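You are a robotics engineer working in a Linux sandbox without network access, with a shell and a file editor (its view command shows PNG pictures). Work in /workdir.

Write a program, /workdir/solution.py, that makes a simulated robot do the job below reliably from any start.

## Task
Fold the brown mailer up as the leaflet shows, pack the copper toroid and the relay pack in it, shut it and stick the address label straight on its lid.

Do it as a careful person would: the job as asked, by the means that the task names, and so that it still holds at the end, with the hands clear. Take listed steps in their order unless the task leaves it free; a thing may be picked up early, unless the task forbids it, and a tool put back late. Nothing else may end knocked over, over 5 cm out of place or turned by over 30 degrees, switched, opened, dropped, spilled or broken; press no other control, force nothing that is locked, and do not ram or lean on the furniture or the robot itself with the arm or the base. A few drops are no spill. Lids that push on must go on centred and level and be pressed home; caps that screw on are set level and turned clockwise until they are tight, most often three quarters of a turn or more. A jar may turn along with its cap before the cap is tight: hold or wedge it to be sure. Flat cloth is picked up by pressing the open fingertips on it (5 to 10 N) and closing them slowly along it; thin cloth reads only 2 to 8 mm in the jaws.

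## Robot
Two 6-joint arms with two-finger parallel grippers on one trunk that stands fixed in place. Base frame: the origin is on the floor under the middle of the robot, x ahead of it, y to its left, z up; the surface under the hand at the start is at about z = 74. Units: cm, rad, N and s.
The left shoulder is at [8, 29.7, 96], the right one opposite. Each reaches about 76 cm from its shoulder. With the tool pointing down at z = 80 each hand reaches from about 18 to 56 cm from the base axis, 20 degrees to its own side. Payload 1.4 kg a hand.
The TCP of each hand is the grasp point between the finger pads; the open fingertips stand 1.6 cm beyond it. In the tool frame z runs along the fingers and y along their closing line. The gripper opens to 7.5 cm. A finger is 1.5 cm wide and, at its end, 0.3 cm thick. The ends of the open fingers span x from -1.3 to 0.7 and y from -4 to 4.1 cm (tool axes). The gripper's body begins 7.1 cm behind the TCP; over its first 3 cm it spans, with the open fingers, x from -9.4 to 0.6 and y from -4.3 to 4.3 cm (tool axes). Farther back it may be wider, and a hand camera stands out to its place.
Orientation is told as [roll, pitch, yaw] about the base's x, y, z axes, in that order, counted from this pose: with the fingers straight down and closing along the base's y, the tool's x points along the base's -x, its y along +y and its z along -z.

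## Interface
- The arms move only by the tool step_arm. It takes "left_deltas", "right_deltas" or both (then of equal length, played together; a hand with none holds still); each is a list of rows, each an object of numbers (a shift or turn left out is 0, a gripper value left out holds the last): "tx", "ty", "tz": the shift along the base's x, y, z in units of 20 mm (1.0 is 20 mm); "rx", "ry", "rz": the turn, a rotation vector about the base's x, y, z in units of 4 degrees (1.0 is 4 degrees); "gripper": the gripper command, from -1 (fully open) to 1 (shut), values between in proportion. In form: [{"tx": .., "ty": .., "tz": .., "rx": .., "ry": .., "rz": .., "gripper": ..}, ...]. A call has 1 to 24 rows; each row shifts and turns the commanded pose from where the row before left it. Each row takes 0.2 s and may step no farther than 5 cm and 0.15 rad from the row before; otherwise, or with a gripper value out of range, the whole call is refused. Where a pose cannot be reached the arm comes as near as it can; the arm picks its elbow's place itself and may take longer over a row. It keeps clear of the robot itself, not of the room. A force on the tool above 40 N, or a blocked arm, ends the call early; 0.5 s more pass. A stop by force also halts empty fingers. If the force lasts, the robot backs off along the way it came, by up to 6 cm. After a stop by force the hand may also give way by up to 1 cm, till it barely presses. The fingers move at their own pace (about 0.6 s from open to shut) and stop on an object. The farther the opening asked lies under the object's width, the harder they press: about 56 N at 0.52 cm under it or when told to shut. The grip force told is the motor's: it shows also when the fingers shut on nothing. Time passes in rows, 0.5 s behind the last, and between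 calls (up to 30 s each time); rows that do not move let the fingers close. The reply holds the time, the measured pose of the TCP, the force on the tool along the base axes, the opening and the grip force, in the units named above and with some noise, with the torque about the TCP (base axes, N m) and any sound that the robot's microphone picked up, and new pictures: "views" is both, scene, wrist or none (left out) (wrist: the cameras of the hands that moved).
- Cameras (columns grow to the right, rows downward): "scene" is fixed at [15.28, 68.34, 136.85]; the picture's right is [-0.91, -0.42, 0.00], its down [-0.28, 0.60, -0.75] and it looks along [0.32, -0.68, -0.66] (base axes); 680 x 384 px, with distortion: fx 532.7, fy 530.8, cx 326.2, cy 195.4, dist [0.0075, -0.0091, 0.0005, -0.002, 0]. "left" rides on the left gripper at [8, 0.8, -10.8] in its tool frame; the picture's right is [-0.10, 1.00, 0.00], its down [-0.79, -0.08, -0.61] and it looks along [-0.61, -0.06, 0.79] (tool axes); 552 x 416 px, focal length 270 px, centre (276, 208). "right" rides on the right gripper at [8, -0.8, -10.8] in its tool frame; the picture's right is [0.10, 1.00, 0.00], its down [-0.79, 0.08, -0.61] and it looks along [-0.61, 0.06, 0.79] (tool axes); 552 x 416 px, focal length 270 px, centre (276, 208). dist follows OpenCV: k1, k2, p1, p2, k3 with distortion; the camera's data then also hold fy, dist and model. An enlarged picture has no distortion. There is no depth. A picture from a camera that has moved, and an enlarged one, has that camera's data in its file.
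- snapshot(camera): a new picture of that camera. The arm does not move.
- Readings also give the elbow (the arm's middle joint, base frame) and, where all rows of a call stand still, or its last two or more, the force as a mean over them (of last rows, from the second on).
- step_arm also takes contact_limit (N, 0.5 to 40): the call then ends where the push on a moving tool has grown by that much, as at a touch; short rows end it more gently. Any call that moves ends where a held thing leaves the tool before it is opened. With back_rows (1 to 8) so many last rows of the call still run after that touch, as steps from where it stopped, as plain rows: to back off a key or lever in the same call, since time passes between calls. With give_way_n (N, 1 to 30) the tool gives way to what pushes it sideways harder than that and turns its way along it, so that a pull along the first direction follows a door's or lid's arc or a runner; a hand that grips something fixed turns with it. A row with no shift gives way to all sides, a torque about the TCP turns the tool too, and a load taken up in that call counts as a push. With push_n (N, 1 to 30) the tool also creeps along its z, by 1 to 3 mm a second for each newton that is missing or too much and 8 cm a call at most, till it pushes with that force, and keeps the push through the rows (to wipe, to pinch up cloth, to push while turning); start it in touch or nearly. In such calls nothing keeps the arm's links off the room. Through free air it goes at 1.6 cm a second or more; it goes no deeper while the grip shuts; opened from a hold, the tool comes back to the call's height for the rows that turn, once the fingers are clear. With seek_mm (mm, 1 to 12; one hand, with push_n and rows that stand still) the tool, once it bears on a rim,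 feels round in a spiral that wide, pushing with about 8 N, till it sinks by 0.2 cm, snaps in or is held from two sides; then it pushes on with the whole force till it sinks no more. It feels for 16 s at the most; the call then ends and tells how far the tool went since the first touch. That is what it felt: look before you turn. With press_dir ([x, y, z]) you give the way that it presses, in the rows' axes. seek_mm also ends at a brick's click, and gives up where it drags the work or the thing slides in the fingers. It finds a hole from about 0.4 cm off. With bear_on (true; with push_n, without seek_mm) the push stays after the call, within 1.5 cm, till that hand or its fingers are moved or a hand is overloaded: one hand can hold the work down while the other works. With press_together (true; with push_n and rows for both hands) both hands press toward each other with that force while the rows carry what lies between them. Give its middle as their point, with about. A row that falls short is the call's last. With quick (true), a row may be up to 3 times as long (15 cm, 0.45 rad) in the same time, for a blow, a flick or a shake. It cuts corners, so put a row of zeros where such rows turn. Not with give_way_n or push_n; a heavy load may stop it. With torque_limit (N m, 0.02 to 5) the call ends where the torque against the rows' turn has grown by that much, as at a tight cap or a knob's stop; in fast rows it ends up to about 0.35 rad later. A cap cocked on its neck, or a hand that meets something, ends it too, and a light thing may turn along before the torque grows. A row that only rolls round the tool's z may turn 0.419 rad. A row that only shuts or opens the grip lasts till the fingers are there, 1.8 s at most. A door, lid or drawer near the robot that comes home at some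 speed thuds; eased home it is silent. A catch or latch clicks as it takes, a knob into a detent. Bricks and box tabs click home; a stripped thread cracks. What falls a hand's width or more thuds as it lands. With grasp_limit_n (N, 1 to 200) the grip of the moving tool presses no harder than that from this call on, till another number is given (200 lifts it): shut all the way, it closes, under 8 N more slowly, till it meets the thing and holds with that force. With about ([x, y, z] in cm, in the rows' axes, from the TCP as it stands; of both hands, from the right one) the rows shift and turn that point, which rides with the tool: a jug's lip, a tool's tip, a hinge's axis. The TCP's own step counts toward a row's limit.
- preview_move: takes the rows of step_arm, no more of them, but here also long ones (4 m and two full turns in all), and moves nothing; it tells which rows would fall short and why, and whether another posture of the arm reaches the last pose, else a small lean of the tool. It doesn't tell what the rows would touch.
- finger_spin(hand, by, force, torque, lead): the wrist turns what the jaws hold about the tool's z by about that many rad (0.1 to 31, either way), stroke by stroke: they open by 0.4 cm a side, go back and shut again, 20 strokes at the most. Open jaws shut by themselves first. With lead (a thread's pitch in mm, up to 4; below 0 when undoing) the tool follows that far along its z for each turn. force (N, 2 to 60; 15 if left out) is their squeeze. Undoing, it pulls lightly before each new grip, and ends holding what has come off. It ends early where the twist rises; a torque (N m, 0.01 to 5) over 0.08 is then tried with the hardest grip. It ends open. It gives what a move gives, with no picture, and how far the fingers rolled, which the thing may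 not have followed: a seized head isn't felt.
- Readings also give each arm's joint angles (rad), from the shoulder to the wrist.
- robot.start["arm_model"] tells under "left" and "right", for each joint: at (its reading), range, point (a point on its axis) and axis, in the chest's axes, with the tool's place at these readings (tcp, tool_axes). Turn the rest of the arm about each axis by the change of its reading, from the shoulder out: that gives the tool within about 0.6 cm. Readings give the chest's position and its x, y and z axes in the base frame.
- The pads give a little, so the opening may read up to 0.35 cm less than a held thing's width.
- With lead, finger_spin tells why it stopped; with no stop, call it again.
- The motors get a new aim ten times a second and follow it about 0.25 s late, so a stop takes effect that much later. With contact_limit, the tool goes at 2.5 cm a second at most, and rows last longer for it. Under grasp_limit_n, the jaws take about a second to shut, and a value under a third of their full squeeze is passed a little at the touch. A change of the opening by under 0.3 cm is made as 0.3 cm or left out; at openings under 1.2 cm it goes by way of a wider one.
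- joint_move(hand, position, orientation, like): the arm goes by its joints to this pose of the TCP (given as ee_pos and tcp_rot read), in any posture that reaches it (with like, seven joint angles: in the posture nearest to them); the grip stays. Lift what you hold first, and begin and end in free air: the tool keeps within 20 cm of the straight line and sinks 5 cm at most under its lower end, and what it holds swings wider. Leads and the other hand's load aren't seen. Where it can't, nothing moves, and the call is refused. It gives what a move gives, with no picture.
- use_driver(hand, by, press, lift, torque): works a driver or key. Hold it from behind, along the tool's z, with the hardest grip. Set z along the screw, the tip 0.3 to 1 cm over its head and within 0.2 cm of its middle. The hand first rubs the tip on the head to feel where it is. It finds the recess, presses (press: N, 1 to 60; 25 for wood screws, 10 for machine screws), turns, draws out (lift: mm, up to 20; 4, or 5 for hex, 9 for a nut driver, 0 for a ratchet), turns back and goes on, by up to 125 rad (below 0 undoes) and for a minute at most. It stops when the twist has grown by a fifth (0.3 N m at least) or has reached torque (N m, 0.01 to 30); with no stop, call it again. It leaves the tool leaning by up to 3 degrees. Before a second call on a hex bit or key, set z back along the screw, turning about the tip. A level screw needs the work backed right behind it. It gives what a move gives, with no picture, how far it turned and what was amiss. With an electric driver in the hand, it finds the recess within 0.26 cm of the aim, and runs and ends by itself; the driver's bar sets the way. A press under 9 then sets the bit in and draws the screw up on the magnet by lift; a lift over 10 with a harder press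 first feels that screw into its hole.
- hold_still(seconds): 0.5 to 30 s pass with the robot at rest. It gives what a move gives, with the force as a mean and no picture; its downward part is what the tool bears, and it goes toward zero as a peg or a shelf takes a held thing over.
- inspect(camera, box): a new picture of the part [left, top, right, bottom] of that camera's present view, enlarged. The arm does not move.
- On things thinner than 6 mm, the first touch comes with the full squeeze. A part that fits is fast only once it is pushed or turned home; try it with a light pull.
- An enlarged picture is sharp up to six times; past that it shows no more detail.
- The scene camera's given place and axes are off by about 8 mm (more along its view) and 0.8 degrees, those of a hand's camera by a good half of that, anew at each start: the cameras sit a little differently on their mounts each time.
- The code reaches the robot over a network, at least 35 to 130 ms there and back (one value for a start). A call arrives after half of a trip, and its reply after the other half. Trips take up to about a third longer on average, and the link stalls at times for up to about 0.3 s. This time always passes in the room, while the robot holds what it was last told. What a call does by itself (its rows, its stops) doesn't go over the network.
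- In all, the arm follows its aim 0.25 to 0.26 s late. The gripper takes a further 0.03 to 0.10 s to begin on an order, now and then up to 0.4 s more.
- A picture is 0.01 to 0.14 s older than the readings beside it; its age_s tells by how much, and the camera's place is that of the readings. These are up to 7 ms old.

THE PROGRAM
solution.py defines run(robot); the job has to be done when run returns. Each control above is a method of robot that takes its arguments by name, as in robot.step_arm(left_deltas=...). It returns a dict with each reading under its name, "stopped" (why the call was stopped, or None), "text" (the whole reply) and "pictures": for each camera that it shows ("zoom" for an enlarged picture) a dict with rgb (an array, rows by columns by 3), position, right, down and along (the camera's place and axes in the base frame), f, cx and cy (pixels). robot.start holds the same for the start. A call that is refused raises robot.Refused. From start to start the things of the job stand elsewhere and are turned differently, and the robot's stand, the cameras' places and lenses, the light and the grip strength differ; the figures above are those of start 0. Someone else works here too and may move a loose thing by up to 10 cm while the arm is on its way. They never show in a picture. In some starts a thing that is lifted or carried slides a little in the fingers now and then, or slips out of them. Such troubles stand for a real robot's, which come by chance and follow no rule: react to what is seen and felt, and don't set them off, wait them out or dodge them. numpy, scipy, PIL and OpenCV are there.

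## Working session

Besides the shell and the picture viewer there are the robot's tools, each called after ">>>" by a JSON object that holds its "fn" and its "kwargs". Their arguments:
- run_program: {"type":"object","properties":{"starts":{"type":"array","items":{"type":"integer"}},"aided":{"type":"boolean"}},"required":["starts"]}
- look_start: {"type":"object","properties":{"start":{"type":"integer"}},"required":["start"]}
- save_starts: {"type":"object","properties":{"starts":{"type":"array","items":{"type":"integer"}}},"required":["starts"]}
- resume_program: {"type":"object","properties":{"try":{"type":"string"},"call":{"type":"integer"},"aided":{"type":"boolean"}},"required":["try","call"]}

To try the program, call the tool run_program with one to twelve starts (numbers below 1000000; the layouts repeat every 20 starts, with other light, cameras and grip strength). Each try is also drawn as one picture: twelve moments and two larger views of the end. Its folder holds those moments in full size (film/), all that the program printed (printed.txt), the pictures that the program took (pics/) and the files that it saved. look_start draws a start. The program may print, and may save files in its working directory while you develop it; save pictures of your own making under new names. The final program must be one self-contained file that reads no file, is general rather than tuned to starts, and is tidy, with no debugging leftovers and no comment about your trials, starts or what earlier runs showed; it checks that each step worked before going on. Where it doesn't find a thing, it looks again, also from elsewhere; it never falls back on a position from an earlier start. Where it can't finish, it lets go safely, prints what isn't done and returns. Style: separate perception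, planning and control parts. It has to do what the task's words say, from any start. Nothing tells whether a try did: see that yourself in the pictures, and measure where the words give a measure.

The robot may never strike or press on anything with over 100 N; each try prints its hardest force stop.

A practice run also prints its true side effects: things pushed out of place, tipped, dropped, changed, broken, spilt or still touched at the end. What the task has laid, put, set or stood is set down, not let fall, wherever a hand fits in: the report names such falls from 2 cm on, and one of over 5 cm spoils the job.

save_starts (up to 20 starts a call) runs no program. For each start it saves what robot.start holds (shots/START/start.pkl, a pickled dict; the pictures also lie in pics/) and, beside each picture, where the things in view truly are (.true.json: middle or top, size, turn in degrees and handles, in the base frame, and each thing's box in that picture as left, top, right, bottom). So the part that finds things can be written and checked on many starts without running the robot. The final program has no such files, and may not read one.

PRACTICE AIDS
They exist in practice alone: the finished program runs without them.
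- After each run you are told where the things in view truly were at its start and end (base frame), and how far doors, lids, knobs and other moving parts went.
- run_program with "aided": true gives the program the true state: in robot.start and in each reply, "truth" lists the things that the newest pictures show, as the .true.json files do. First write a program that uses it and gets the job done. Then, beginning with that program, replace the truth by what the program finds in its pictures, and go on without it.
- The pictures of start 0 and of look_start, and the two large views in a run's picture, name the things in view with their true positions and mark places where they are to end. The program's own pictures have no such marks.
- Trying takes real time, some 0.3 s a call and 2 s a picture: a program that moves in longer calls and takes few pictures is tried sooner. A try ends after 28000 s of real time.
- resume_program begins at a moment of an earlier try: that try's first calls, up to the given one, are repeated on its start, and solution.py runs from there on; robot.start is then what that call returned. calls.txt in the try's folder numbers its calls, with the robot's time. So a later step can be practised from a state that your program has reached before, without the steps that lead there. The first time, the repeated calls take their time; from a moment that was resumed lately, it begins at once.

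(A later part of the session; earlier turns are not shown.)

```bash
cd /workdir && cat src/00_head.py src/10_mailer.py
```

```text
"""Folds a roll-end mailer, packs it, shuts it and labels it. Units: cm, rad, N, s."""
import math

import cv2
import numpy as np
from scipy.optimize import least_squares
from scipy.spatial import cKDTree
from scipy.spatial.transform import Rotation

# ---------------------------------------------------------------- geometry

X, Y, Z = np.eye(3)
TOOL_DOWN = np.diag([-1.0, 1.0, -1.0])
TABLE_Z = 74.0
TIP = 1.6  # the fingertips stand this far beyond the TCP
HANDS = ("left", "right")
OTHER = {"left": "right", "right": "left"}
rad, deg = np.radians, np.degrees


class Trouble(Exception):
    """A step did not work out."""


def vec(*values):
    return np.array(values, float)


def unit(v):
    v = np.asarray(v, float)
    return v / np.linalg.norm(v)


def rot(rotvec):
    """Rotation matrix of a rotation vector."""
    return cv2.Rodrigues(np.asarray(rotvec, float))[0]


def rotvec(matrix):
    return Rotation.from_matrix(matrix).as_rotvec()


def pose(position=(0, 0, 0), rotation=np.eye(3)):
    """Homogeneous transform."""
    t = np.eye(4)
    t[:3, :3] = rotation
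    t[:3, 3] = position
    return t


def inv(t):
    return pose(-t[:3, :3].T @ t[:3, 3], t[:3, :3].T)


def apply(t, points):
    return np.asarray(points, float) @ t[:3, :3].T + t[:3, 3]


def turn_about(point, turn):
    """Transform that turns by a rotation vector about a point."""
    r = rot(turn)
    return pose(point - r @ point, r)


def blend(a, b, share):
    """The pose that lies a share of the way from a to b."""
    turn = rotvec(b[:3, :3] @ a[:3, :3].T)
    return pose(a[:3, 3] + share * (b[:3, 3] - a[:3, 3]), rot(share * turn) @ a[:3, :3])


def gap(a, b):
    """Distance and angle between two poses."""
    return np.linalg.norm(a[:3, 3] - b[:3, 3]), np.linalg.norm(rotvec(a[:3, :3] @ b[:3, :3].T))


def wrap(angle):
    return (angle + math.pi) % (2 * math.pi) - math.pi


def inside_polygon(polygon, points):
    a, b = polygon[:, :2], np.roll(polygon[:, :2], -1, 0)
    x, y = points[:, :1], points[:, 1:2]
    crossing = (b[:, 0] - a[:, 0]) * (y - a[:, 1]) / (b[:, 1] - a[:, 1] + 1e-12) + a[:, 0]
    return np.sum(((a[:, 1] > y) != (b[:, 1] > y)) & (x < crossing), 1) % 2 == 1


def aimed(up, camera):
    """Tool axes with the wrist toward `up` from the fingertips and the camera's side toward `camera`."""
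    along = -unit(up)
    side = unit(camera - along * (camera @ along))
    return np.c_[side, np.cross(along, side), along]


def placed(axes, point, own):
    """The tool pose with these axes that puts a point of the tool frame on a given point."""
    return pose(point - axes @ np.asarray(own, float), axes)


def heading(angle):
    return vec(math.cos(angle), math.sin(angle), 0)


def read_pose(reply, hand):
    angles = Rotation.from_euler("xyz", reply[hand + "_tcp_rot"])
    return pose(reply[hand + "_ee_pos"], angles.as_matrix() @ TOOL_DOWN)


class Kinematics:
    """Forward and inverse kinematics of one arm, in the base frame."""

    JOINTS = [0, 1, 3, 4, 5, 6]
    STIFFNESS = vec(80, 80, 80, 10, 10, 10) * 100  # N cm / rad

    def __init__(self, start, hand):
        model = start["arm_model"][hand]
        chest = pose(start["chest position"], np.array(start["chest axes"]).T)
        pick = lambda key: np.array(model[key], float)[self.JOINTS]
        self.hand = hand
        self.rest = pick("at")
        self.limits = pick("range")
        self.points = apply(chest, pick("point"))
        self.axes = np.array([unit(chest[:3, :3] @ a) for a in pick("axis")])
        tool = Rotation.from_matrix(np.array(model["tool_axes"]).T).as_matrix()
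        self.tool = chest @ pose(model["tcp"], tool)

    def angles(self, reply):
        return np.array(reply[self.hand + "_joint angles"])[self.JOINTS]

    def chain(self, q):
        """Tool pose, and a point and the axis of each joint."""
        t, points, axes = np.eye(4), [], []
        for point, axis, turn in zip(self.points, self.axes, q - self.rest):
            points.append(apply(t, point))
            axes.append(t[:3, :3] @ axis)
            t = t @ turn_about(point, axis * turn)
        return t @ self.tool, np.array(points), np.array(axes)

    def jacobian(self, q):
        tool, points, axes = self.chain(q)
        return tool, np.vstack([np.cross(axes, tool[:3, 3] - points).T, axes.T])

    def solve(self, target, seed, steps=30):
        """Joint angles nearest to the target within the limits, and the miss in cm."""
        q = np.array(seed, float)
        weight = vec(1, 1, 1, 15, 15, 15)
        for _ in range(steps):
            tool, jac = self.jacobian(q)
            miss = weight * np.r_[target[:3, 3] - tool[:3, 3], rotvec(target[:3, :3] @ tool[:3, :3].T)]
            if np.linalg.norm(miss) < 0.01:
                break
            jac = jac * weight[:, None]
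            step = np.linalg.solve(jac.T @ jac + 0.5 * np.eye(6), jac.T @ miss)
            step *= min(1.0, 0.5 / np.abs(step).max())
            q = np.clip(q + step, *self.limits.T)
        return q, np.linalg.norm(miss)

    def lead(self, q, force):
        """How far the soft joints' commands must lie beyond q for the fingertips to push with a force."""
        tool, points, axes = self.chain(q)
        return np.cross(axes, apply(tool, [0, 0, TIP]) - points) @ force / self.STIFFNESS
# ---------------------------------------------------------------- the mailer's shape
# Its frame: origin under the middle of the base, x to the right, y to the back, z up.

CARD = 0.15
HALF_LENGTH, HALF_WIDTH, HEIGHT = 8.83, 4.55, 5.62
SIDES = {"left": -1, "right": 1}


def _mirrored(half):
    return half + [(-u, v) for u, v in reversed(half)]


def _panels():
    """name: (parent, point on the hinge, hinge axis, outline when flat)."""
    notch = [(1.1 * math.cos(a), -10.2 + 1.1 * math.sin(a)) for a in rad([0, 25, 50, 77])]
    tuck = [(5.07 + 2.2 * math.cos(a), 21.82 + 2.2 * math.sin(a)) for a in rad([0, 22.5, 45, 67.5, 90])]
    panels = {
        "base": (None, (0, 0), X, _mirrored([(8.83, -4.55), (8.83, 4.55)])),
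        "front": ("base", (0, -4.55), -X, _mirrored(notch[::-1] + [(8.6, -10.2), (8.6, -4.55)])),
        "back": ("base", (0, 4.55), X, _mirrored([(8.6, 4.55), (8.6, 10.17)])),
        "lid": ("back", (0, 10.17), X, _mirrored([(7.8, 10.17), (7.8, 18.98)])),
        "tuck": ("lid", (0, 18.88), X, _mirrored([(7.27, 18.88)] + tuck)),
    }
    ear = [(8.5, 4.9), (12.25, 4.9), (12.66, 5.3), (12.66, 8.39), (10.2, 9.85), (8.5, 9.97)]
    wing = [(7.7, 10.45), (8.6, 10.6), (9.6, 11.08), (10.64, 11.92), (11.6, 13.0), (12.44, 14.2), (12.44, 16.62),
            (7.7, 18.42)]
    for side, s in SIDES.items():
        def add(name, parent, outline, hinge):
            points = [(s * u, v) for u, v in outline]
            panels[side + " " + name] = (parent, (s * hinge, 0), -s * Y, points[::s])
        add("outer", "base", [(8.83, -4.72), (14.52, -4.72), (14.52, 4.72), (8.83, 4.72)], 8.83)
        add("top", side + " outer", [(14.44, -4.3), (15.11, -4.3), (15.11, 4.3), (14.44, 4.3)], 14.44)
        add("inner", side + " top", [(15.11, -4.28), (20.58, -4.02), (20.58, 4.02), (15.11, 4.28)], 15.11)
        add("back ear", "back", ear, 8.5)
        add("front ear", "front", [(u, -v) for u, v in reversed(ear)], 8.5)
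        add("wing", "lid", wing, 7.7)
    return {name: (parent, vec(*hinge, CARD / 2), axis, np.array([(u, v, CARD / 2) for u, v in outline]))
            for name, (parent, hinge, axis, outline) in panels.items()}


PANELS = _panels()
PANEL_NAMES = list(PANELS)
HINGES = PANEL_NAMES[1:]


def panel_poses(angles):
    """For each panel, the transform from the flat blank to its place at these hinge angles."""
    poses = {"base": np.eye(4)}
    for name in HINGES:
        parent, point, axis, _ = PANELS[name]
        angle = angles.get(name, 0.0)
        poses[name] = poses[parent] @ turn_about(point, axis * angle) if angle else poses[parent]
    return poses


def _scatter(outline, spacing=0.8):
    edge = [a + (b - a) * share for a, b in zip(outline, np.roll(outline, -1, 0))
            for share in np.arange(0, 1, spacing / np.linalg.norm(b - a))]
    low, high = outline.min(0), outline.max(0)
    grid = np.array([(u, v, low[2]) for u in np.arange(low[0], high[0], spacing) for v in np.arange(low[1], high[1], spacing)])
    return np.vstack([edge, grid[inside_polygon(outline, grid)]])


PANEL_POINTS = {name: _scatter(panel[3]) for name, panel in PANELS.items()}


def mailer_points(angles, names=PANEL_NAMES):
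    """Points all over the named panels at these hinge angles."""
    poses = panel_poses(angles)
    return np.vstack([apply(poses[name], PANEL_POINTS[name]) for name in names])
```

```bash
cd /workdir && cat src/20_belief.py
```

```text
# ---------------------------------------------------------------- perception: cameras and estimation


class Picture:
    """An undistorted picture with its pinhole model and the pose that the robot reads for it."""

    def __init__(self, data, source):
        self.source = source
        self.f, self.centre = data["f"], vec(data["cx"] - 0.5, data["cy"] - 0.5)
        self.rgb = np.ascontiguousarray(data["rgb"])
        if np.any(data.get("dist", 0)):
            matrix = lambda fy: np.array([[self.f, 0, self.centre[0]], [0, fy, self.centre[1]], [0, 0, 1]])
            self.rgb = cv2.undistort(self.rgb, matrix(data["fy"]), np.array(data["dist"]), None, matrix(self.f))
        axes = np.array([data["right"], data["down"], data["along"]]).T
        self.read = pose(data["position"], Rotation.from_matrix(axes).as_matrix())
        self.pose = self.read
        self.size = vec(*self.rgb.shape[1::-1])
        self.smooth = cv2.GaussianBlur(self.rgb.astype(np.float32), (0, 0), 0.7) + 4
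        self.warmth = 1 - self.smooth[..., 2] / self.smooth[..., 0]

    def project(self, points):
        local = apply(inv(self.pose), points)
        return local[..., :2] / np.maximum(local[..., 2:], 1e-3) * self.f + self.centre

    def rays(self, pixels):
        flat = (np.asarray(pixels, float) - self.centre) / self.f
        return np.concatenate([flat, np.ones_like(flat[..., :1])], -1) @ self.pose[:3, :3].T

    def on_level(self, pixels, height):
        """Where the rays of these pixels meet a level plane."""
        rays = self.rays(pixels)
        return self.pose[:3, 3] + rays * (height - self.pose[2, 3]) / rays[..., 2:]

    def gradients(self, points, normals):
        """How the pixel of each point moves along its normal as the point moves in the room."""
        local = apply(inv(self.pose), points)
        along = -np.sum(normals * local[:, :2], 1) / local[:, 2]
        return (np.c_[normals, along] * self.f / local[:, 2:]) @ self.pose[:3, :3].T


def sample(image, pixels, border=0.0):
    pixels = pixels.astype(np.float32)
    return cv2.remap(image, pixels[..., 0], pixels[..., 1], cv2.INTER_LINEAR, borderValue=[border] * 3)


def twisted(t, twist):
    """A pose shifted, and turned about its own origin, along the base's axes."""
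    return pose(t[:3, 3] + twist[:3], rot(twist[3:]) @ t[:3, :3])


def gravity_torques(tool, points, axes):
    """Rough torque (N m) that the links' weight puts on each joint."""
    centres = [points[0], (points[1] + points[2]) / 2, (points[2] + points[3]) / 2, points[4], points[5],
               apply(tool, [-4.4, 0, -10])]
    weights = vec(0, 1.4, 1.0, 0.45, 0.4, 0.7) * 0.0981
    return vec(*[np.cross(weights[j:] @ (np.array(centres[j:]) - points[j]), -Z) @ axes[j] for j in range(6)])


def error_basis(kinematics, q, drive):
    """Twists of the true tool against the read one, a column for each unknown of unit variance:
    joint offsets, the tool's seat, sag, play (drive: each joint's last direction) and the arm's footing."""
    tool, points, axes = kinematics.chain(q)
    joints = np.vstack([np.cross(axes, tool[:3, 3] - points).T, axes.T]) * rad(1)
    seat = np.kron(np.diag([0.4, rad(1.5)]), tool[:3, :3])
    sag = joints * gravity_torques(tool, points, axes) * vec(0, 0.1, 0.1, 1, 1, 0)
    shift = np.eye(6, 3) * 0.3
    lean = np.vstack([np.cross(np.eye(3), tool[:3, 3] - points[0]).T, np.eye(3)]) * rad(0.6)
    return np.hstack([joints * 1.5, seat, sag[:, 1:5], joints * drive * 0.15, shift, lean])


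class Belief:
    """Gaussian estimate of both arms' errors, the scene camera's error and the mailer's state."""

    SIZES = {"left": 28, "right": 28, "left jitter": 6, "right jitter": 6, "scene": 6, "box": 6,
             "hinges": len(HINGES)}
    JITTER = np.r_[[0.06] * 3, [rad(0.17)] * 3]

    def __init__(self):
        ends = np.cumsum(list(self.SIZES.values()))
        self.part = {name: np.arange(end - size, end) for (name, size), end in zip(self.SIZES.items(), ends)}
        self.mean = np.zeros(ends[-1])
        self.cov = np.eye(ends[-1])
        self.reset("scene", 0, np.r_[[0.9] * 3, [rad(0.8)] * 3])
        for hand in HANDS:
            self.hand_moved(hand)

    def reset(self, part, mean, sigma):
        index = self.part[part] if isinstance(part, str) else np.atleast_1d(part)
        self.mean[index] = mean
        self.cov[index, :] = self.cov[:, index] = 0
        self.cov[index, index] = np.square(sigma)

    def loosen(self, part, sigma):
        index = self.part[part] if isinstance(part, str) else np.atleast_1d(part)
        self.cov[index, index] += np.square(sigma)

    def hand_moved(self, hand):
        self.reset(hand + " jitter", 0, self.JITTER)

    def hinge(self, name):
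        return self.part["hinges"][HINGES.index(name)]

    def set_flat(self, position, yaw, sigma):
        self.reset("box", np.r_[position[:2], TABLE_Z, 0, 0, yaw], [sigma, sigma, 0.02, 1e-3, 1e-3, sigma / 15])
        self.reset("hinges", 0, 2e-3)

    def expect(self, name, angle, sigma):
        self.reset(self.hinge(name), rad(angle), rad(sigma))

    @property
    def box(self):
        state = self.mean[self.part["box"]]
        return pose(state[:3], rot(np.r_[state[3:5], 0]) @ rot(Z * state[5]))

    @property
    def angles(self):
        return dict(zip(HINGES, self.mean[self.part["hinges"]]))

    def arm_error(self, hand, basis):
        return basis @ self.mean[self.part[hand]] + self.mean[self.part[hand + " jitter"]]

    def place_camera(self, picture):
        """Sets the picture's true pose; returns its twist's Jacobian and the point that it turns about."""
        jacobian = np.zeros((6, len(self.mean)))
        if picture.source == "scene":
            picture.pose = twisted(picture.read, self.mean[self.part["scene"]])
            jacobian[:, self.part["scene"]] = np.eye(6)
            return jacobian, picture.pose[:3, 3]
        tool = twisted(picture.tool, self.arm_error(picture.source, picture.basis))
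        picture.pose = tool @ picture.mount
        jacobian[:, self.part[picture.source]] = picture.basis
        jacobian[:, self.part[picture.source + " jitter"]] = np.eye(6)
        return jacobian, tool[:3, 3]

    def copy(self):
        other = Belief()
        other.mean, other.cov = self.mean.copy(), self.cov.copy()
        return other


class Outline:
    """Points along the edges of the mailer's panels."""

    def __init__(self, spacing=0.4):
        points, outward, panel = [], [], []
        for index, (_, _, _, corners) in enumerate(PANELS.values()):
            for a, b in zip(corners, np.roll(corners, -1, 0)):
                count = max(1, int(np.linalg.norm(b - a) / spacing))
                points += [a + (b - a) * (i + 0.5) / count for i in range(count)]
                outward += [np.cross(unit(b - a), Z)] * count
                panel += [index] * count
        self.points, self.outward, self.panel = np.array(points), np.array(outward), np.array(panel)
        self.carries = np.zeros((len(PANELS), len(HINGES)))
        for index, name in enumerate(PANEL_NAMES):
            while name != "base":
                self.carries[index, HINGES.index(name)] = 1
                name = PANELS[name][0]

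    @staticmethod
    def first_hit(poses, eye, targets):
        """Share of the way from the eye to each target at which a panel is met first (inf for none)."""
        nearest = np.full(len(targets), np.inf)
        for t, (_, _, _, corners) in zip(poses, PANELS.values()):
            back = inv(t)
            start, way = apply(back, eye), (targets - eye) @ back[:3, :3].T
            share = (CARD / 2 - start[2]) / np.where(np.abs(way[:, 2]) < 1e-9, 1e-9, way[:, 2])
            hit = (share > 0) & inside_polygon(corners, start + share[:, None] * way)
            nearest = np.where(hit, np.minimum(nearest, share), nearest)
        return nearest

    def placed(self, belief):
        box = belief.box
        local = panel_poses(belief.angles)
        poses = np.array([box @ local[name] for name in PANEL_NAMES])
        own = poses[self.panel]
        points = np.einsum("nij,nj->ni", own[:, :3, :3], self.points) + own[:, :3, 3]
        return poses, points, np.einsum("nij,nj->ni", own[:, :3, :3], self.outward), own[:, :3, 2]

    def jacobian(self, belief, poses, chosen, points, gradients):
        """Rows for residuals with these gradients, over the mailer's part of the state."""
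        rows = np.zeros((len(points), len(belief.mean)))
        rows[:, belief.part["box"]] = np.c_[gradients, np.cross(points - poses[0, :3, 3], gradients)]
        for j, name in enumerate(HINGES):
            _, pivot, axis, _ = PANELS[name]
            t = poses[j + 1]
            lever = np.cross(points - apply(t, pivot), gradients) @ (t[:3, :3] @ axis)
            rows[:, belief.hinge(name)] = lever * self.carries[self.panel[chosen], j]
        return rows


OUTLINE = Outline()


def silhouette_matches(picture, poses, points, outward, faces, reach):
    """Pairs the mailer's silhouette with steps from card to a paler ground in the picture."""
    eye = picture.pose[:3, 3]
    pixels = picture.project(points)
    tangents = picture.project(points + 0.05 * np.cross(faces, outward)) - pixels
    normals = tangents[:, ::-1] * [1, -1] / (np.linalg.norm(tangents, axis=1, keepdims=True) + 1e-9)
    normals *= np.sign(np.sum(normals * (picture.project(points + 0.05 * outward) - pixels), 1))[:, None]
    chosen = np.flatnonzero(np.all((pixels > 3) & (pixels < picture.size - 4), 1))
    scale = picture.f / np.linalg.norm(points - eye, axis=1)
    for beyond in (0.1, 0.5):
        probes = eye + picture.rays(pixels[chosen] + normals[chosen] * beyond * scale[chosen, None])
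        chosen = chosen[np.isinf(Outline.first_hit(poses, eye, probes))]
    if len(chosen) < 3:
        return chosen[:0], np.zeros((0, 2)), np.zeros((0, 2))
    pixels, normals = pixels[chosen], normals[chosen]
    steps = np.arange(-reach - 2, reach + 2.1, 0.5)
    lines = pixels[:, None] + normals[:, None] * steps[None, :, None]
    warmth = sample(picture.warmth, lines, np.nan)
    dark = sample(cv2.dilate((picture.smooth.max(2) < 75).astype(np.float32), np.ones((5, 5))), lines, 1.0) > 0
    drop = np.nan_to_num(warmth[:, :-4] - warmth[:, 4:]) * ~(dark[:, :-4] | dark[:, 4:]) * (warmth[:, 4:] < 0.3)
    steps, rows = steps[2:-2], np.arange(len(chosen))
    best = np.clip(np.argmax(drop * np.exp(-0.5 * (steps / reach) ** 2), 1), 2, len(steps) - 3)
    near = np.maximum(np.stack([drop[rows, best + k] for k in range(-2, 3)], 1), 0)
    offsets = steps[best] + 0.5 * (near @ np.arange(-2, 3)) / (near.sum(1) + 1e-9)
    good = (drop[rows, best] > 0.07) & ~dark[:, dark.shape[1] // 2]
    return chosen[good], normals[good], (pixels + normals * offsets[:, None])[good]


def fit_mailer(belief, pictures, reaches=(30, 20, 12, 8, 5, 3, 3)):
    """Updates the belief from these pictures; returns the number of edge points that agree."""
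    prior, precision = belief.mean.copy(), np.linalg.inv(belief.cov)
    for reach in reaches:
        poses, points, outward, faces = OUTLINE.placed(belief)
        rows, misses = [], []
        for picture in pictures:
            camera, pivot = belief.place_camera(picture)
            chosen, normals, targets = silhouette_matches(picture, poses, points, outward, faces, reach)
            gradients = picture.gradients(points[chosen], normals)
            rows.append(OUTLINE.jacobian(belief, poses, chosen, points[chosen], gradients)
                        - np.c_[gradients, np.cross(points[chosen] - pivot, gradients)] @ camera)
            misses.append(np.sum((targets - picture.project(points[chosen])) * normals, 1))
        rows, misses = np.vstack(rows), np.concatenate(misses)
        step, sigma = np.zeros_like(prior), max(reach / 4, 0.8)
        for width in (reach / 2, reach / 4, reach / 5, reach / 5):
            weights = 1 / (1 + ((misses - rows @ step) / width) ** 2) / sigma ** 2
            information = precision + rows.T @ (rows * weights[:, None])
            step = np.linalg.solve(information, rows.T @ (weights * misses) + precision @ (prior - belief.mean))
        belief.mean = belief.mean + step
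    belief.cov = np.linalg.inv(information)
    for picture in pictures:
        belief.place_camera(picture)
    return int(np.sum(np.abs(misses - rows @ step) < 1))


def find_fingertips(picture, mount):
    """The camera's mount, shifted so that the open fingertips lie where the picture shows them."""
    corners = np.array([[0.55, s * 3.87, TIP - 0.02] for s in (-1, 1)])
    picture.pose = mount
    bright = picture.smooth.max(2)
    found = []
    for pixel in picture.project(corners):
        radius = 0.085 * picture.f
        left, top = np.maximum(pixel - radius, 0).astype(int)
        patch = bright[top:int(pixel[1] + radius), left:int(pixel[0] + radius)]
        level = (np.percentile(patch, 3) + np.percentile(patch, 60)) / 2
        _, labels = cv2.connectedComponents((patch < level).astype(np.uint8))
        counts = np.bincount(labels[-1])[1:]
        if not counts.any():
            return None
        rows, columns = np.nonzero(labels == 1 + np.argmax(counts))
        end = rows < rows.min() + 0.005 * picture.f
        found.append(vec(left + columns[end].mean(), top + rows.min() - 0.5))

    def misses(shift):
        picture.pose = pose(shift) @ mount
        return np.r_[(picture.project(corners) - found).ravel(), shift]

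    fit = least_squares(misses, np.zeros(3))
    return pose(fit.x) @ mount if np.linalg.norm(fit.x) < 1.5 and np.abs(fit.fun[:4]).max() < 0.015 * picture.f else None
```

```bash
cd /workdir && cat src/30_reach.py src/32_routes.py src/35_strokes.py
```

```text
# ---------------------------------------------------------------- planning: what the arms can reach

WRIST = vec(-4.4, 0, -16.62)  # where the last two joints' axes meet, in the tool frame


def _between(a, b, count):
    return [np.asarray(a) + (np.asarray(b) - np.asarray(a)) * share for share in np.linspace(0, 1, count)]


# Balls that cover a hand with shut fingers (x, y, z in the tool frame, and radius).
HAND_BALLS = np.array(
    _between((0, 0, 1.0, 0.5), (-0.3, 0, -6, 1.1), 6) + _between((-1.2, 0, -0.2, 0.5), (-7.6, 0, -6, 1.1), 6)
    + [(x, y, -8.2, 1.0) for x in (-8.6, -5.9, -3.2, -0.4) for y in (-3.5, -1.2, 1.2, 3.5)]
    + [(-4.4, 0, -12.5, 3.3), (*WRIST, 4.0)] + _between((1.5, 0, -11.7, 0.9), (8.7, 0, -11.7, 1.7), 4))


class Postures:
    """Closed-form joint angles of one arm for an array of tool poses, and balls that cover the arm."""

    UPPER, FORE, FORE_SKEW, LINK = 26.4, 25.22, rad(13.76), 7.39

    def __init__(self, kinematics, tools):
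        side = -SIDES[kinematics.hand]
        column, shoulder_z = kinematics.points[0], kinematics.points[1, 2]
        axes, origin = tools[..., :3, :3], tools[..., :3, 3]
        wrist = origin + axes @ WRIST
        away = (wrist - column) * [1, 1, 0]
        distance = np.linalg.norm(away, axis=-1)
        out = away / distance[..., None]
        across = np.cross(Z, out)
        dot = lambda a, b: np.sum(a * b, -1)
        in_plane = lambda angle: out * np.sin(angle)[..., None] + Z * np.cos(angle)[..., None]
        along = axes[..., 2]
        dip = (np.arctan2(dot(along, out), along[..., 2]) + rad(80)) % rad(360) - rad(80)
        link, knuckle = in_plane(dip), in_plane(dip + rad(90))
        r, z = distance - self.LINK * np.sin(dip) - 2.0, wrist[..., 2] - self.LINK * np.cos(dip) - shoulder_z
        bend = np.arccos(np.clip((r ** 2 + z ** 2 - self.UPPER ** 2 - self.FORE ** 2) / (2 * self.UPPER * self.FORE), -1, 1))
        lift = np.arctan2(r, z) - np.arctan2(self.FORE * np.sin(bend), self.UPPER + self.FORE * np.cos(bend))
        elbow = bend + self.FORE_SKEW
        spin = np.arctan2(-side * dot(axes[..., 0], np.cross(along, knuckle)), dot(axes[..., 0], knuckle))
        self.q = np.stack([-side * np.arctan2(out[..., 1], out[..., 0]), lift, elbow, dip - lift - elbow,
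                           np.arccos(np.clip(-side * dot(along, across), -1, 1)), spin], -1)
        low, high = kinematics.limits.T
        self.margin = np.minimum(np.minimum(self.q - low, high - self.q).min(-1), bend - rad(25))

        fourth, fore = wrist - self.LINK * link, in_plane(lift + bend)
        arm = (_between(fourth - 24 * fore, fourth - 5 * fore, 6) + [fourth - 1.1 * across, fourth + 1.1 * across]
               + _between(fourth + 2 * link - 5.2 * knuckle, wrist - 6.2 * knuckle, 3))
        hand = origin[..., None, :] + np.einsum("...ij,nj->...ni", axes, HAND_BALLS[:, :3])
        self.centres = np.concatenate([hand, np.stack(arm, -2)], -2)
        self.radii = np.r_[HAND_BALLS[:, 3], [3.0] * 6, [4.3] * 2, [3.7] * 3]


def clearance(a, b, radii):
    """Least distance between two sets of balls; leading axes broadcast."""
    apart = np.linalg.norm(a[..., :, None, :] - b[..., None, :, :], axis=-1)
    return (apart - radii[:, None] - radii[None, :]).min((-1, -2))


TIP_CORNERS = np.array([(x, y, TIP) for x in (-0.55, 0.6) for y in (-0.28, 0.28)])
FINGER_BALLS = 12  # the first balls of a hand are those of its fingers
ARM_GAP = 1.5


def tip_corner(axes, direction):
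    """The corner of the shut fingertips that lies farthest along a direction."""
    return TIP_CORNERS[np.argmax(TIP_CORNERS @ axes.T @ direction)]


class Block:
    """An obstacle: a box with a pose and half sizes."""

    def __init__(self, place, half):
        self.place, self.half = place, np.asarray(half, float)

    def distance(self, points):
        beyond = np.abs(apply(inv(self.place), points)) - self.half
        return np.linalg.norm(np.maximum(beyond, 0), axis=-1) + np.minimum(beyond.max(-1), 0)


class Room:
    """What the arms have to keep clear of."""

    BEAM = Block(pose((0, 0, 81)), (16.6, 43, 5.3))

    def __init__(self, kinematics):
        self.kinematics, self.things = kinematics, {}

    def postures(self, hand, tools):
        return Postures(self.kinematics[hand], np.asarray(tools))

    def commanded(self, hand, steps):
        """The postures that the motors are sent to for these steps, which lie beyond the true ones in a push."""
        arm = self.kinematics[hand]
        angles = self.postures(hand, [step.target for step in steps]).q
        return self.postures(hand, [step.target if step.force is None else arm.chain(q + arm.lead(q, step.force))[0]
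                                    for step, q in zip(steps, angles)])

    def leeway(self, hand, postures, card=None):
        """For each posture, how far (cm) it stays from the joints' limits, the robot, the table and the things."""
        centres, radii = postures.centres, postures.radii
        gaps = np.minimum.reduce([block.distance(centres) for block in [self.BEAM, *self.things.values()]]) - radii
        own = slice(len(HAND_BALLS))
        column = np.linalg.norm((centres[..., own, :] - self.kinematics[hand].points[0])[..., :2], axis=-1)
        gaps[..., own] = np.minimum(gaps[..., own], column - radii[own] - 8)
        body = slice(FINGER_BALLS, None)
        gaps[..., body] = np.minimum(gaps[..., body], centres[..., body, 2] - radii[body] - TABLE_Z)
        if card is not None and len(card):
            gaps = np.minimum(gaps, cKDTree(card).query(centres, distance_upper_bound=9)[0] - radii)
        return np.minimum(gaps.min(-1), deg(postures.margin) / 5)
def rest_pose(hand, height=94.0):
    """A place for a hand that has nothing to do."""
    side = -SIDES[hand]
    return pose((36, 30 * side, height), aimed(Z - 0.2 * X, -X + 0.3 * side * Y))


def sweep(room, start, end, stride, turn):
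    """Tool poses of both hands on the way between two sets of joint angles, in steps of a given size."""
    poses = lambda share: {hand: room.kinematics[hand].chain(start[hand] + share * (end[hand] - start[hand]))[0]
                           for hand in HANDS}
    coarse = [poses(share) for share in np.linspace(0, 1, 5)]
    steps = np.array([gap(a[hand], b[hand]) for a, b in zip(coarse, coarse[1:]) for hand in HANDS]) / [stride, turn]
    count = max(1, math.ceil(4 * steps.max()))
    return [poses((i + 1) / count) for i in range(count)]


def lifted(room, hand, tool, height):
    """Joint angles with the fingertips at least so high, as nearly over the given pose as the arm can."""
    rise = max(0.0, height - apply(tool, [0, 0, TIP])[2])
    inward = unit((room.kinematics[hand].points[0] - tool[:3, 3]) * [1, 1, 0])
    tilts = [turn_about(tool[:3, 3], np.cross(Z, inward) * rad(tilt)) @ tool for tilt in (0, 10, 20, 30, 40)]
    postures = room.postures(hand, [raised(option, rise) for option in tilts])
    return postures.q[np.argmax(postures.margin > rad(4))]


def plan_route(room, now, targets, card):
    """Joint angles for both hands from their present poses to the targets, clear of everything."""
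    goals = {**now, **targets}
    start, end = ({hand: room.postures(hand, tools[hand]).q for hand in HANDS} for tools in (now, goals))
    rests = {hand: room.postures(hand, rest_pose(hand)).q for hand in HANDS}
    top = max([card[:, 2].max()] + [TABLE_Z + 2]) + 2.5

    def candidates():
        yield [start, end]
        for height in (top, top + 4, top + 9):
            up, over = ({hand: lifted(room, hand, tools[hand], height) if hand in targets else start[hand]
                         for hand in HANDS} for tools in (now, goals))
            yield [start, up, end]
            yield [start, over, end]
            yield [start, up, over, end]
            for hand in targets if len(targets) == 2 else ():
                yield [start, up, {**up, hand: over[hand]}, over, end]
            yield [start, up, {**up, **{hand: rests[hand] for hand in targets}}, over, end]

    def leeways(tools):
        postures = {hand: room.postures(hand, [stage[hand] for stage in tools]) for hand in HANDS}
        apart = clearance(postures["left"].centres, postures["right"].centres, postures["left"].radii)
        return np.array([room.leeway(hand, postures[hand], card) for hand in targets] + [apart - 0.5])

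    needed = np.minimum(leeways([now, goals]).min(1) - 0.15, 1.5)
    best = (-np.inf, None)
    for route in candidates():
        tools = [stage for a, b in zip(route, route[1:]) for stage in sweep(room, a, b, 2.0, 0.15)]
        spare = (leeways(tools).min(1) - needed).min()
        if spare >= 0:
            return route
        best = max(best, (spare, route), key=lambda pair: pair[0])
    if best[0] < -1.0:
        raise Trouble("no clear way for the hands")
    return best[1]


def choose_hold(room, hand, frame, holds, force, stroke, card):
    """The first of these pressing poses that leaves room for the other hand's stroke, or None."""
    tools = frame @ holds
    postures = room.postures(hand, np.stack([tools, raised(tools, 2)], 1))
    fit = room.leeway(hand, postures, card).min(1) > 0.8
    worker = room.commanded(OTHER[hand], [step.within(frame) for step in stroke])
    for index in np.flatnonzero(fit):
        if clearance(postures.centres[index, :, None], worker.centres, worker.radii).min() > ARM_GAP:
            pushing = room.commanded(hand, [Step(holds[index], force=force).within(frame)])
            if pushing.margin[0] > rad(2) and clearance(pushing.centres, worker.centres, worker.radii).min() > ARM_GAP:
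                return holds[index]
    return None
# ---------------------------------------------------------------- planning: strokes, in the mailer's frame

PRESS, PUSH = 15.0, 9.0  # N: the holding hand's press, and the push on an edge that makes it stick to a finger


class Step:
    """One row's aim for one hand: the tool's pose, the opening and the force to push with."""

    def __init__(self, target, width=None, force=None):
        self.target, self.width, self.force = target, width, force

    def within(self, frame):
        return Step(frame @ self.target, self.width, None if self.force is None else frame[:3, :3] @ self.force)


def raised(tool, height):
    return pose(height * Z) @ tool


class Flap:
    """A panel with a shut fingertip at its outer edge."""

    def __init__(self, name, spot, lean, slant, camera):
        """spot: the point on the flat edge. The finger leans outward and slants along the edge by these degrees."""
        _, point, axis, _ = PANELS[name]
        self.name, self.out = name, np.cross(Z, axis)
        self.length = (vec(*spot, 0) - point) @ self.out
        self.hinge = vec(*spot, CARD / 2) - self.length * self.out
        self.edge = vec(*spot, 0)
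        self.axes = aimed(Z + self.out * math.tan(rad(lean)) + slant, camera)
        self.corner = tip_corner(self.axes, -self.out - Z)
        self.upright = rad(90 - lean + 8 * abs(self.axes[:, 1] @ self.out))

    def direction(self, angle):
        return self.out * math.cos(angle) + Z * math.sin(angle)

    def tool(self, angle, depth=0.0, beyond=0.0):
        """The tool's pose with the panel's edge lying on the finger, `depth` above its tip."""
        tip = (self.hinge + self.length * self.direction(angle) - depth * self.direction(max(angle, self.upright))
               - CARD / 2 * self.direction(angle + math.pi / 2))
        return placed(self.axes, tip + beyond * self.out, self.corner)


def press_poses(hand, points, frame):
    """Ways for one hand's shut fingertips to stand on one of these points, the more upright ones first."""
    side = frame[:3, :3].T @ Y * -SIDES[hand]
    near = frame[:3, :3].T @ -X
    leans = [(15, 15), (25, 0), (25, 25), (5, 30), (25, -15), (38, 0), (35, 25), (15, 40), (38, -20), (48, 0)]
    axes = [aimed(Z + side * math.tan(rad(out)) + near * math.tan(rad(back)),
                  near * math.cos(rad(turn)) + side * math.sin(rad(turn))) for out, back in leans for turn in (45, 0, 90)]
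    return np.array([placed(a, vec(*point, CARD), tip_corner(a, -Z)) for point in points for a in axes])


class Crease:
    """One way to fold a flat panel: a hand lifts its edge and folds it over while the other holds the blank."""

    DEPTH = 1.4

    def __init__(self, name, hand, spot, leans, slant, camera, anchors):
        self.name, self.hand, self.anchors = name, hand, anchors
        self.lifter, self.folder = (Flap(name, spot, lean, slant, camera) for lean in leans)
        self.hold = self.line = None

    def stroke(self, line):
        lift = [Step(self.lifter.tool(rad(angle)), force=-line * PUSH * math.cos(rad(angle))) for angle in (0, 30, 60)]
        return lift + [Step(self.folder.tool(rad(angle), self.DEPTH)) for angle in (30, 110, 178)]

    def fits(self, room, frame, card):
        """Whether both hands have room with the mailer in this frame; chooses the holding hand's pose."""
        stroke = [step.within(frame) for step in self.stroke(self.lifter.out)]
        if room.leeway(self.hand, room.postures(self.hand, [step.target for step in stroke]), card).min() < 0.5:
            return False
        if room.commanded(self.hand, stroke).margin.min() < rad(2):
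            return False
        holder = OTHER[self.hand]
        for anchor in self.anchors:
            self.line = unit(self.lifter.edge - vec(*anchor, 0))
            self.hold = choose_hold(room, holder, frame, press_poses(holder, [anchor], frame),
                                    self.line * PUSH - Z * PRESS, self.stroke(self.line), card)
            if self.hold is not None:
                return True
        return False


def creases(name):
    """The ways to fold a panel, the preferred ones first."""
    slants = lambda direction, *degrees: [direction * math.tan(rad(angle)) for angle in degrees]
    if name == "tuck":
        return [Crease(name, hand, (4 * s, 24.02), (lean, lean + 8), slant, -Y, [(2 * s, v) for v in (-2, 7, -7.5)])
                for lean in (-27, -33) for slant_angle in (0, 15) for hand, s in SIDES.items()
                for slant in slants(s * X, slant_angle)]
    if name == "front":
        return [Crease(name, hand, (5 * s, -10.2), (-20, -10), slant, s * X, [(u * s, v) for u, v in ((2, 14), (-3, 14), (-5, 7))])
                for slant_angle in (10, 25) for hand, s in SIDES.items() for slant in slants(s * X, slant_angle)]
    hand = name.split()[0]
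    s = SIDES[hand]
    if name.endswith("wing"):
        return [Crease(name, hand, (12.44 * s, 15.4), (-20, 5), slant, -Y, [(-10.5 * s, 7.5), (-3 * s, 13)])
                for slant in slants(-Y, 12, 22, 32)]
    return [Crease(name, hand, (20.58 * s, -2.4), (-20, 5), slant, -Y, [(-5 * s, -1), (-7 * s, -1)])
            for slant in slants(-Y, 12, 22, 0)]
```

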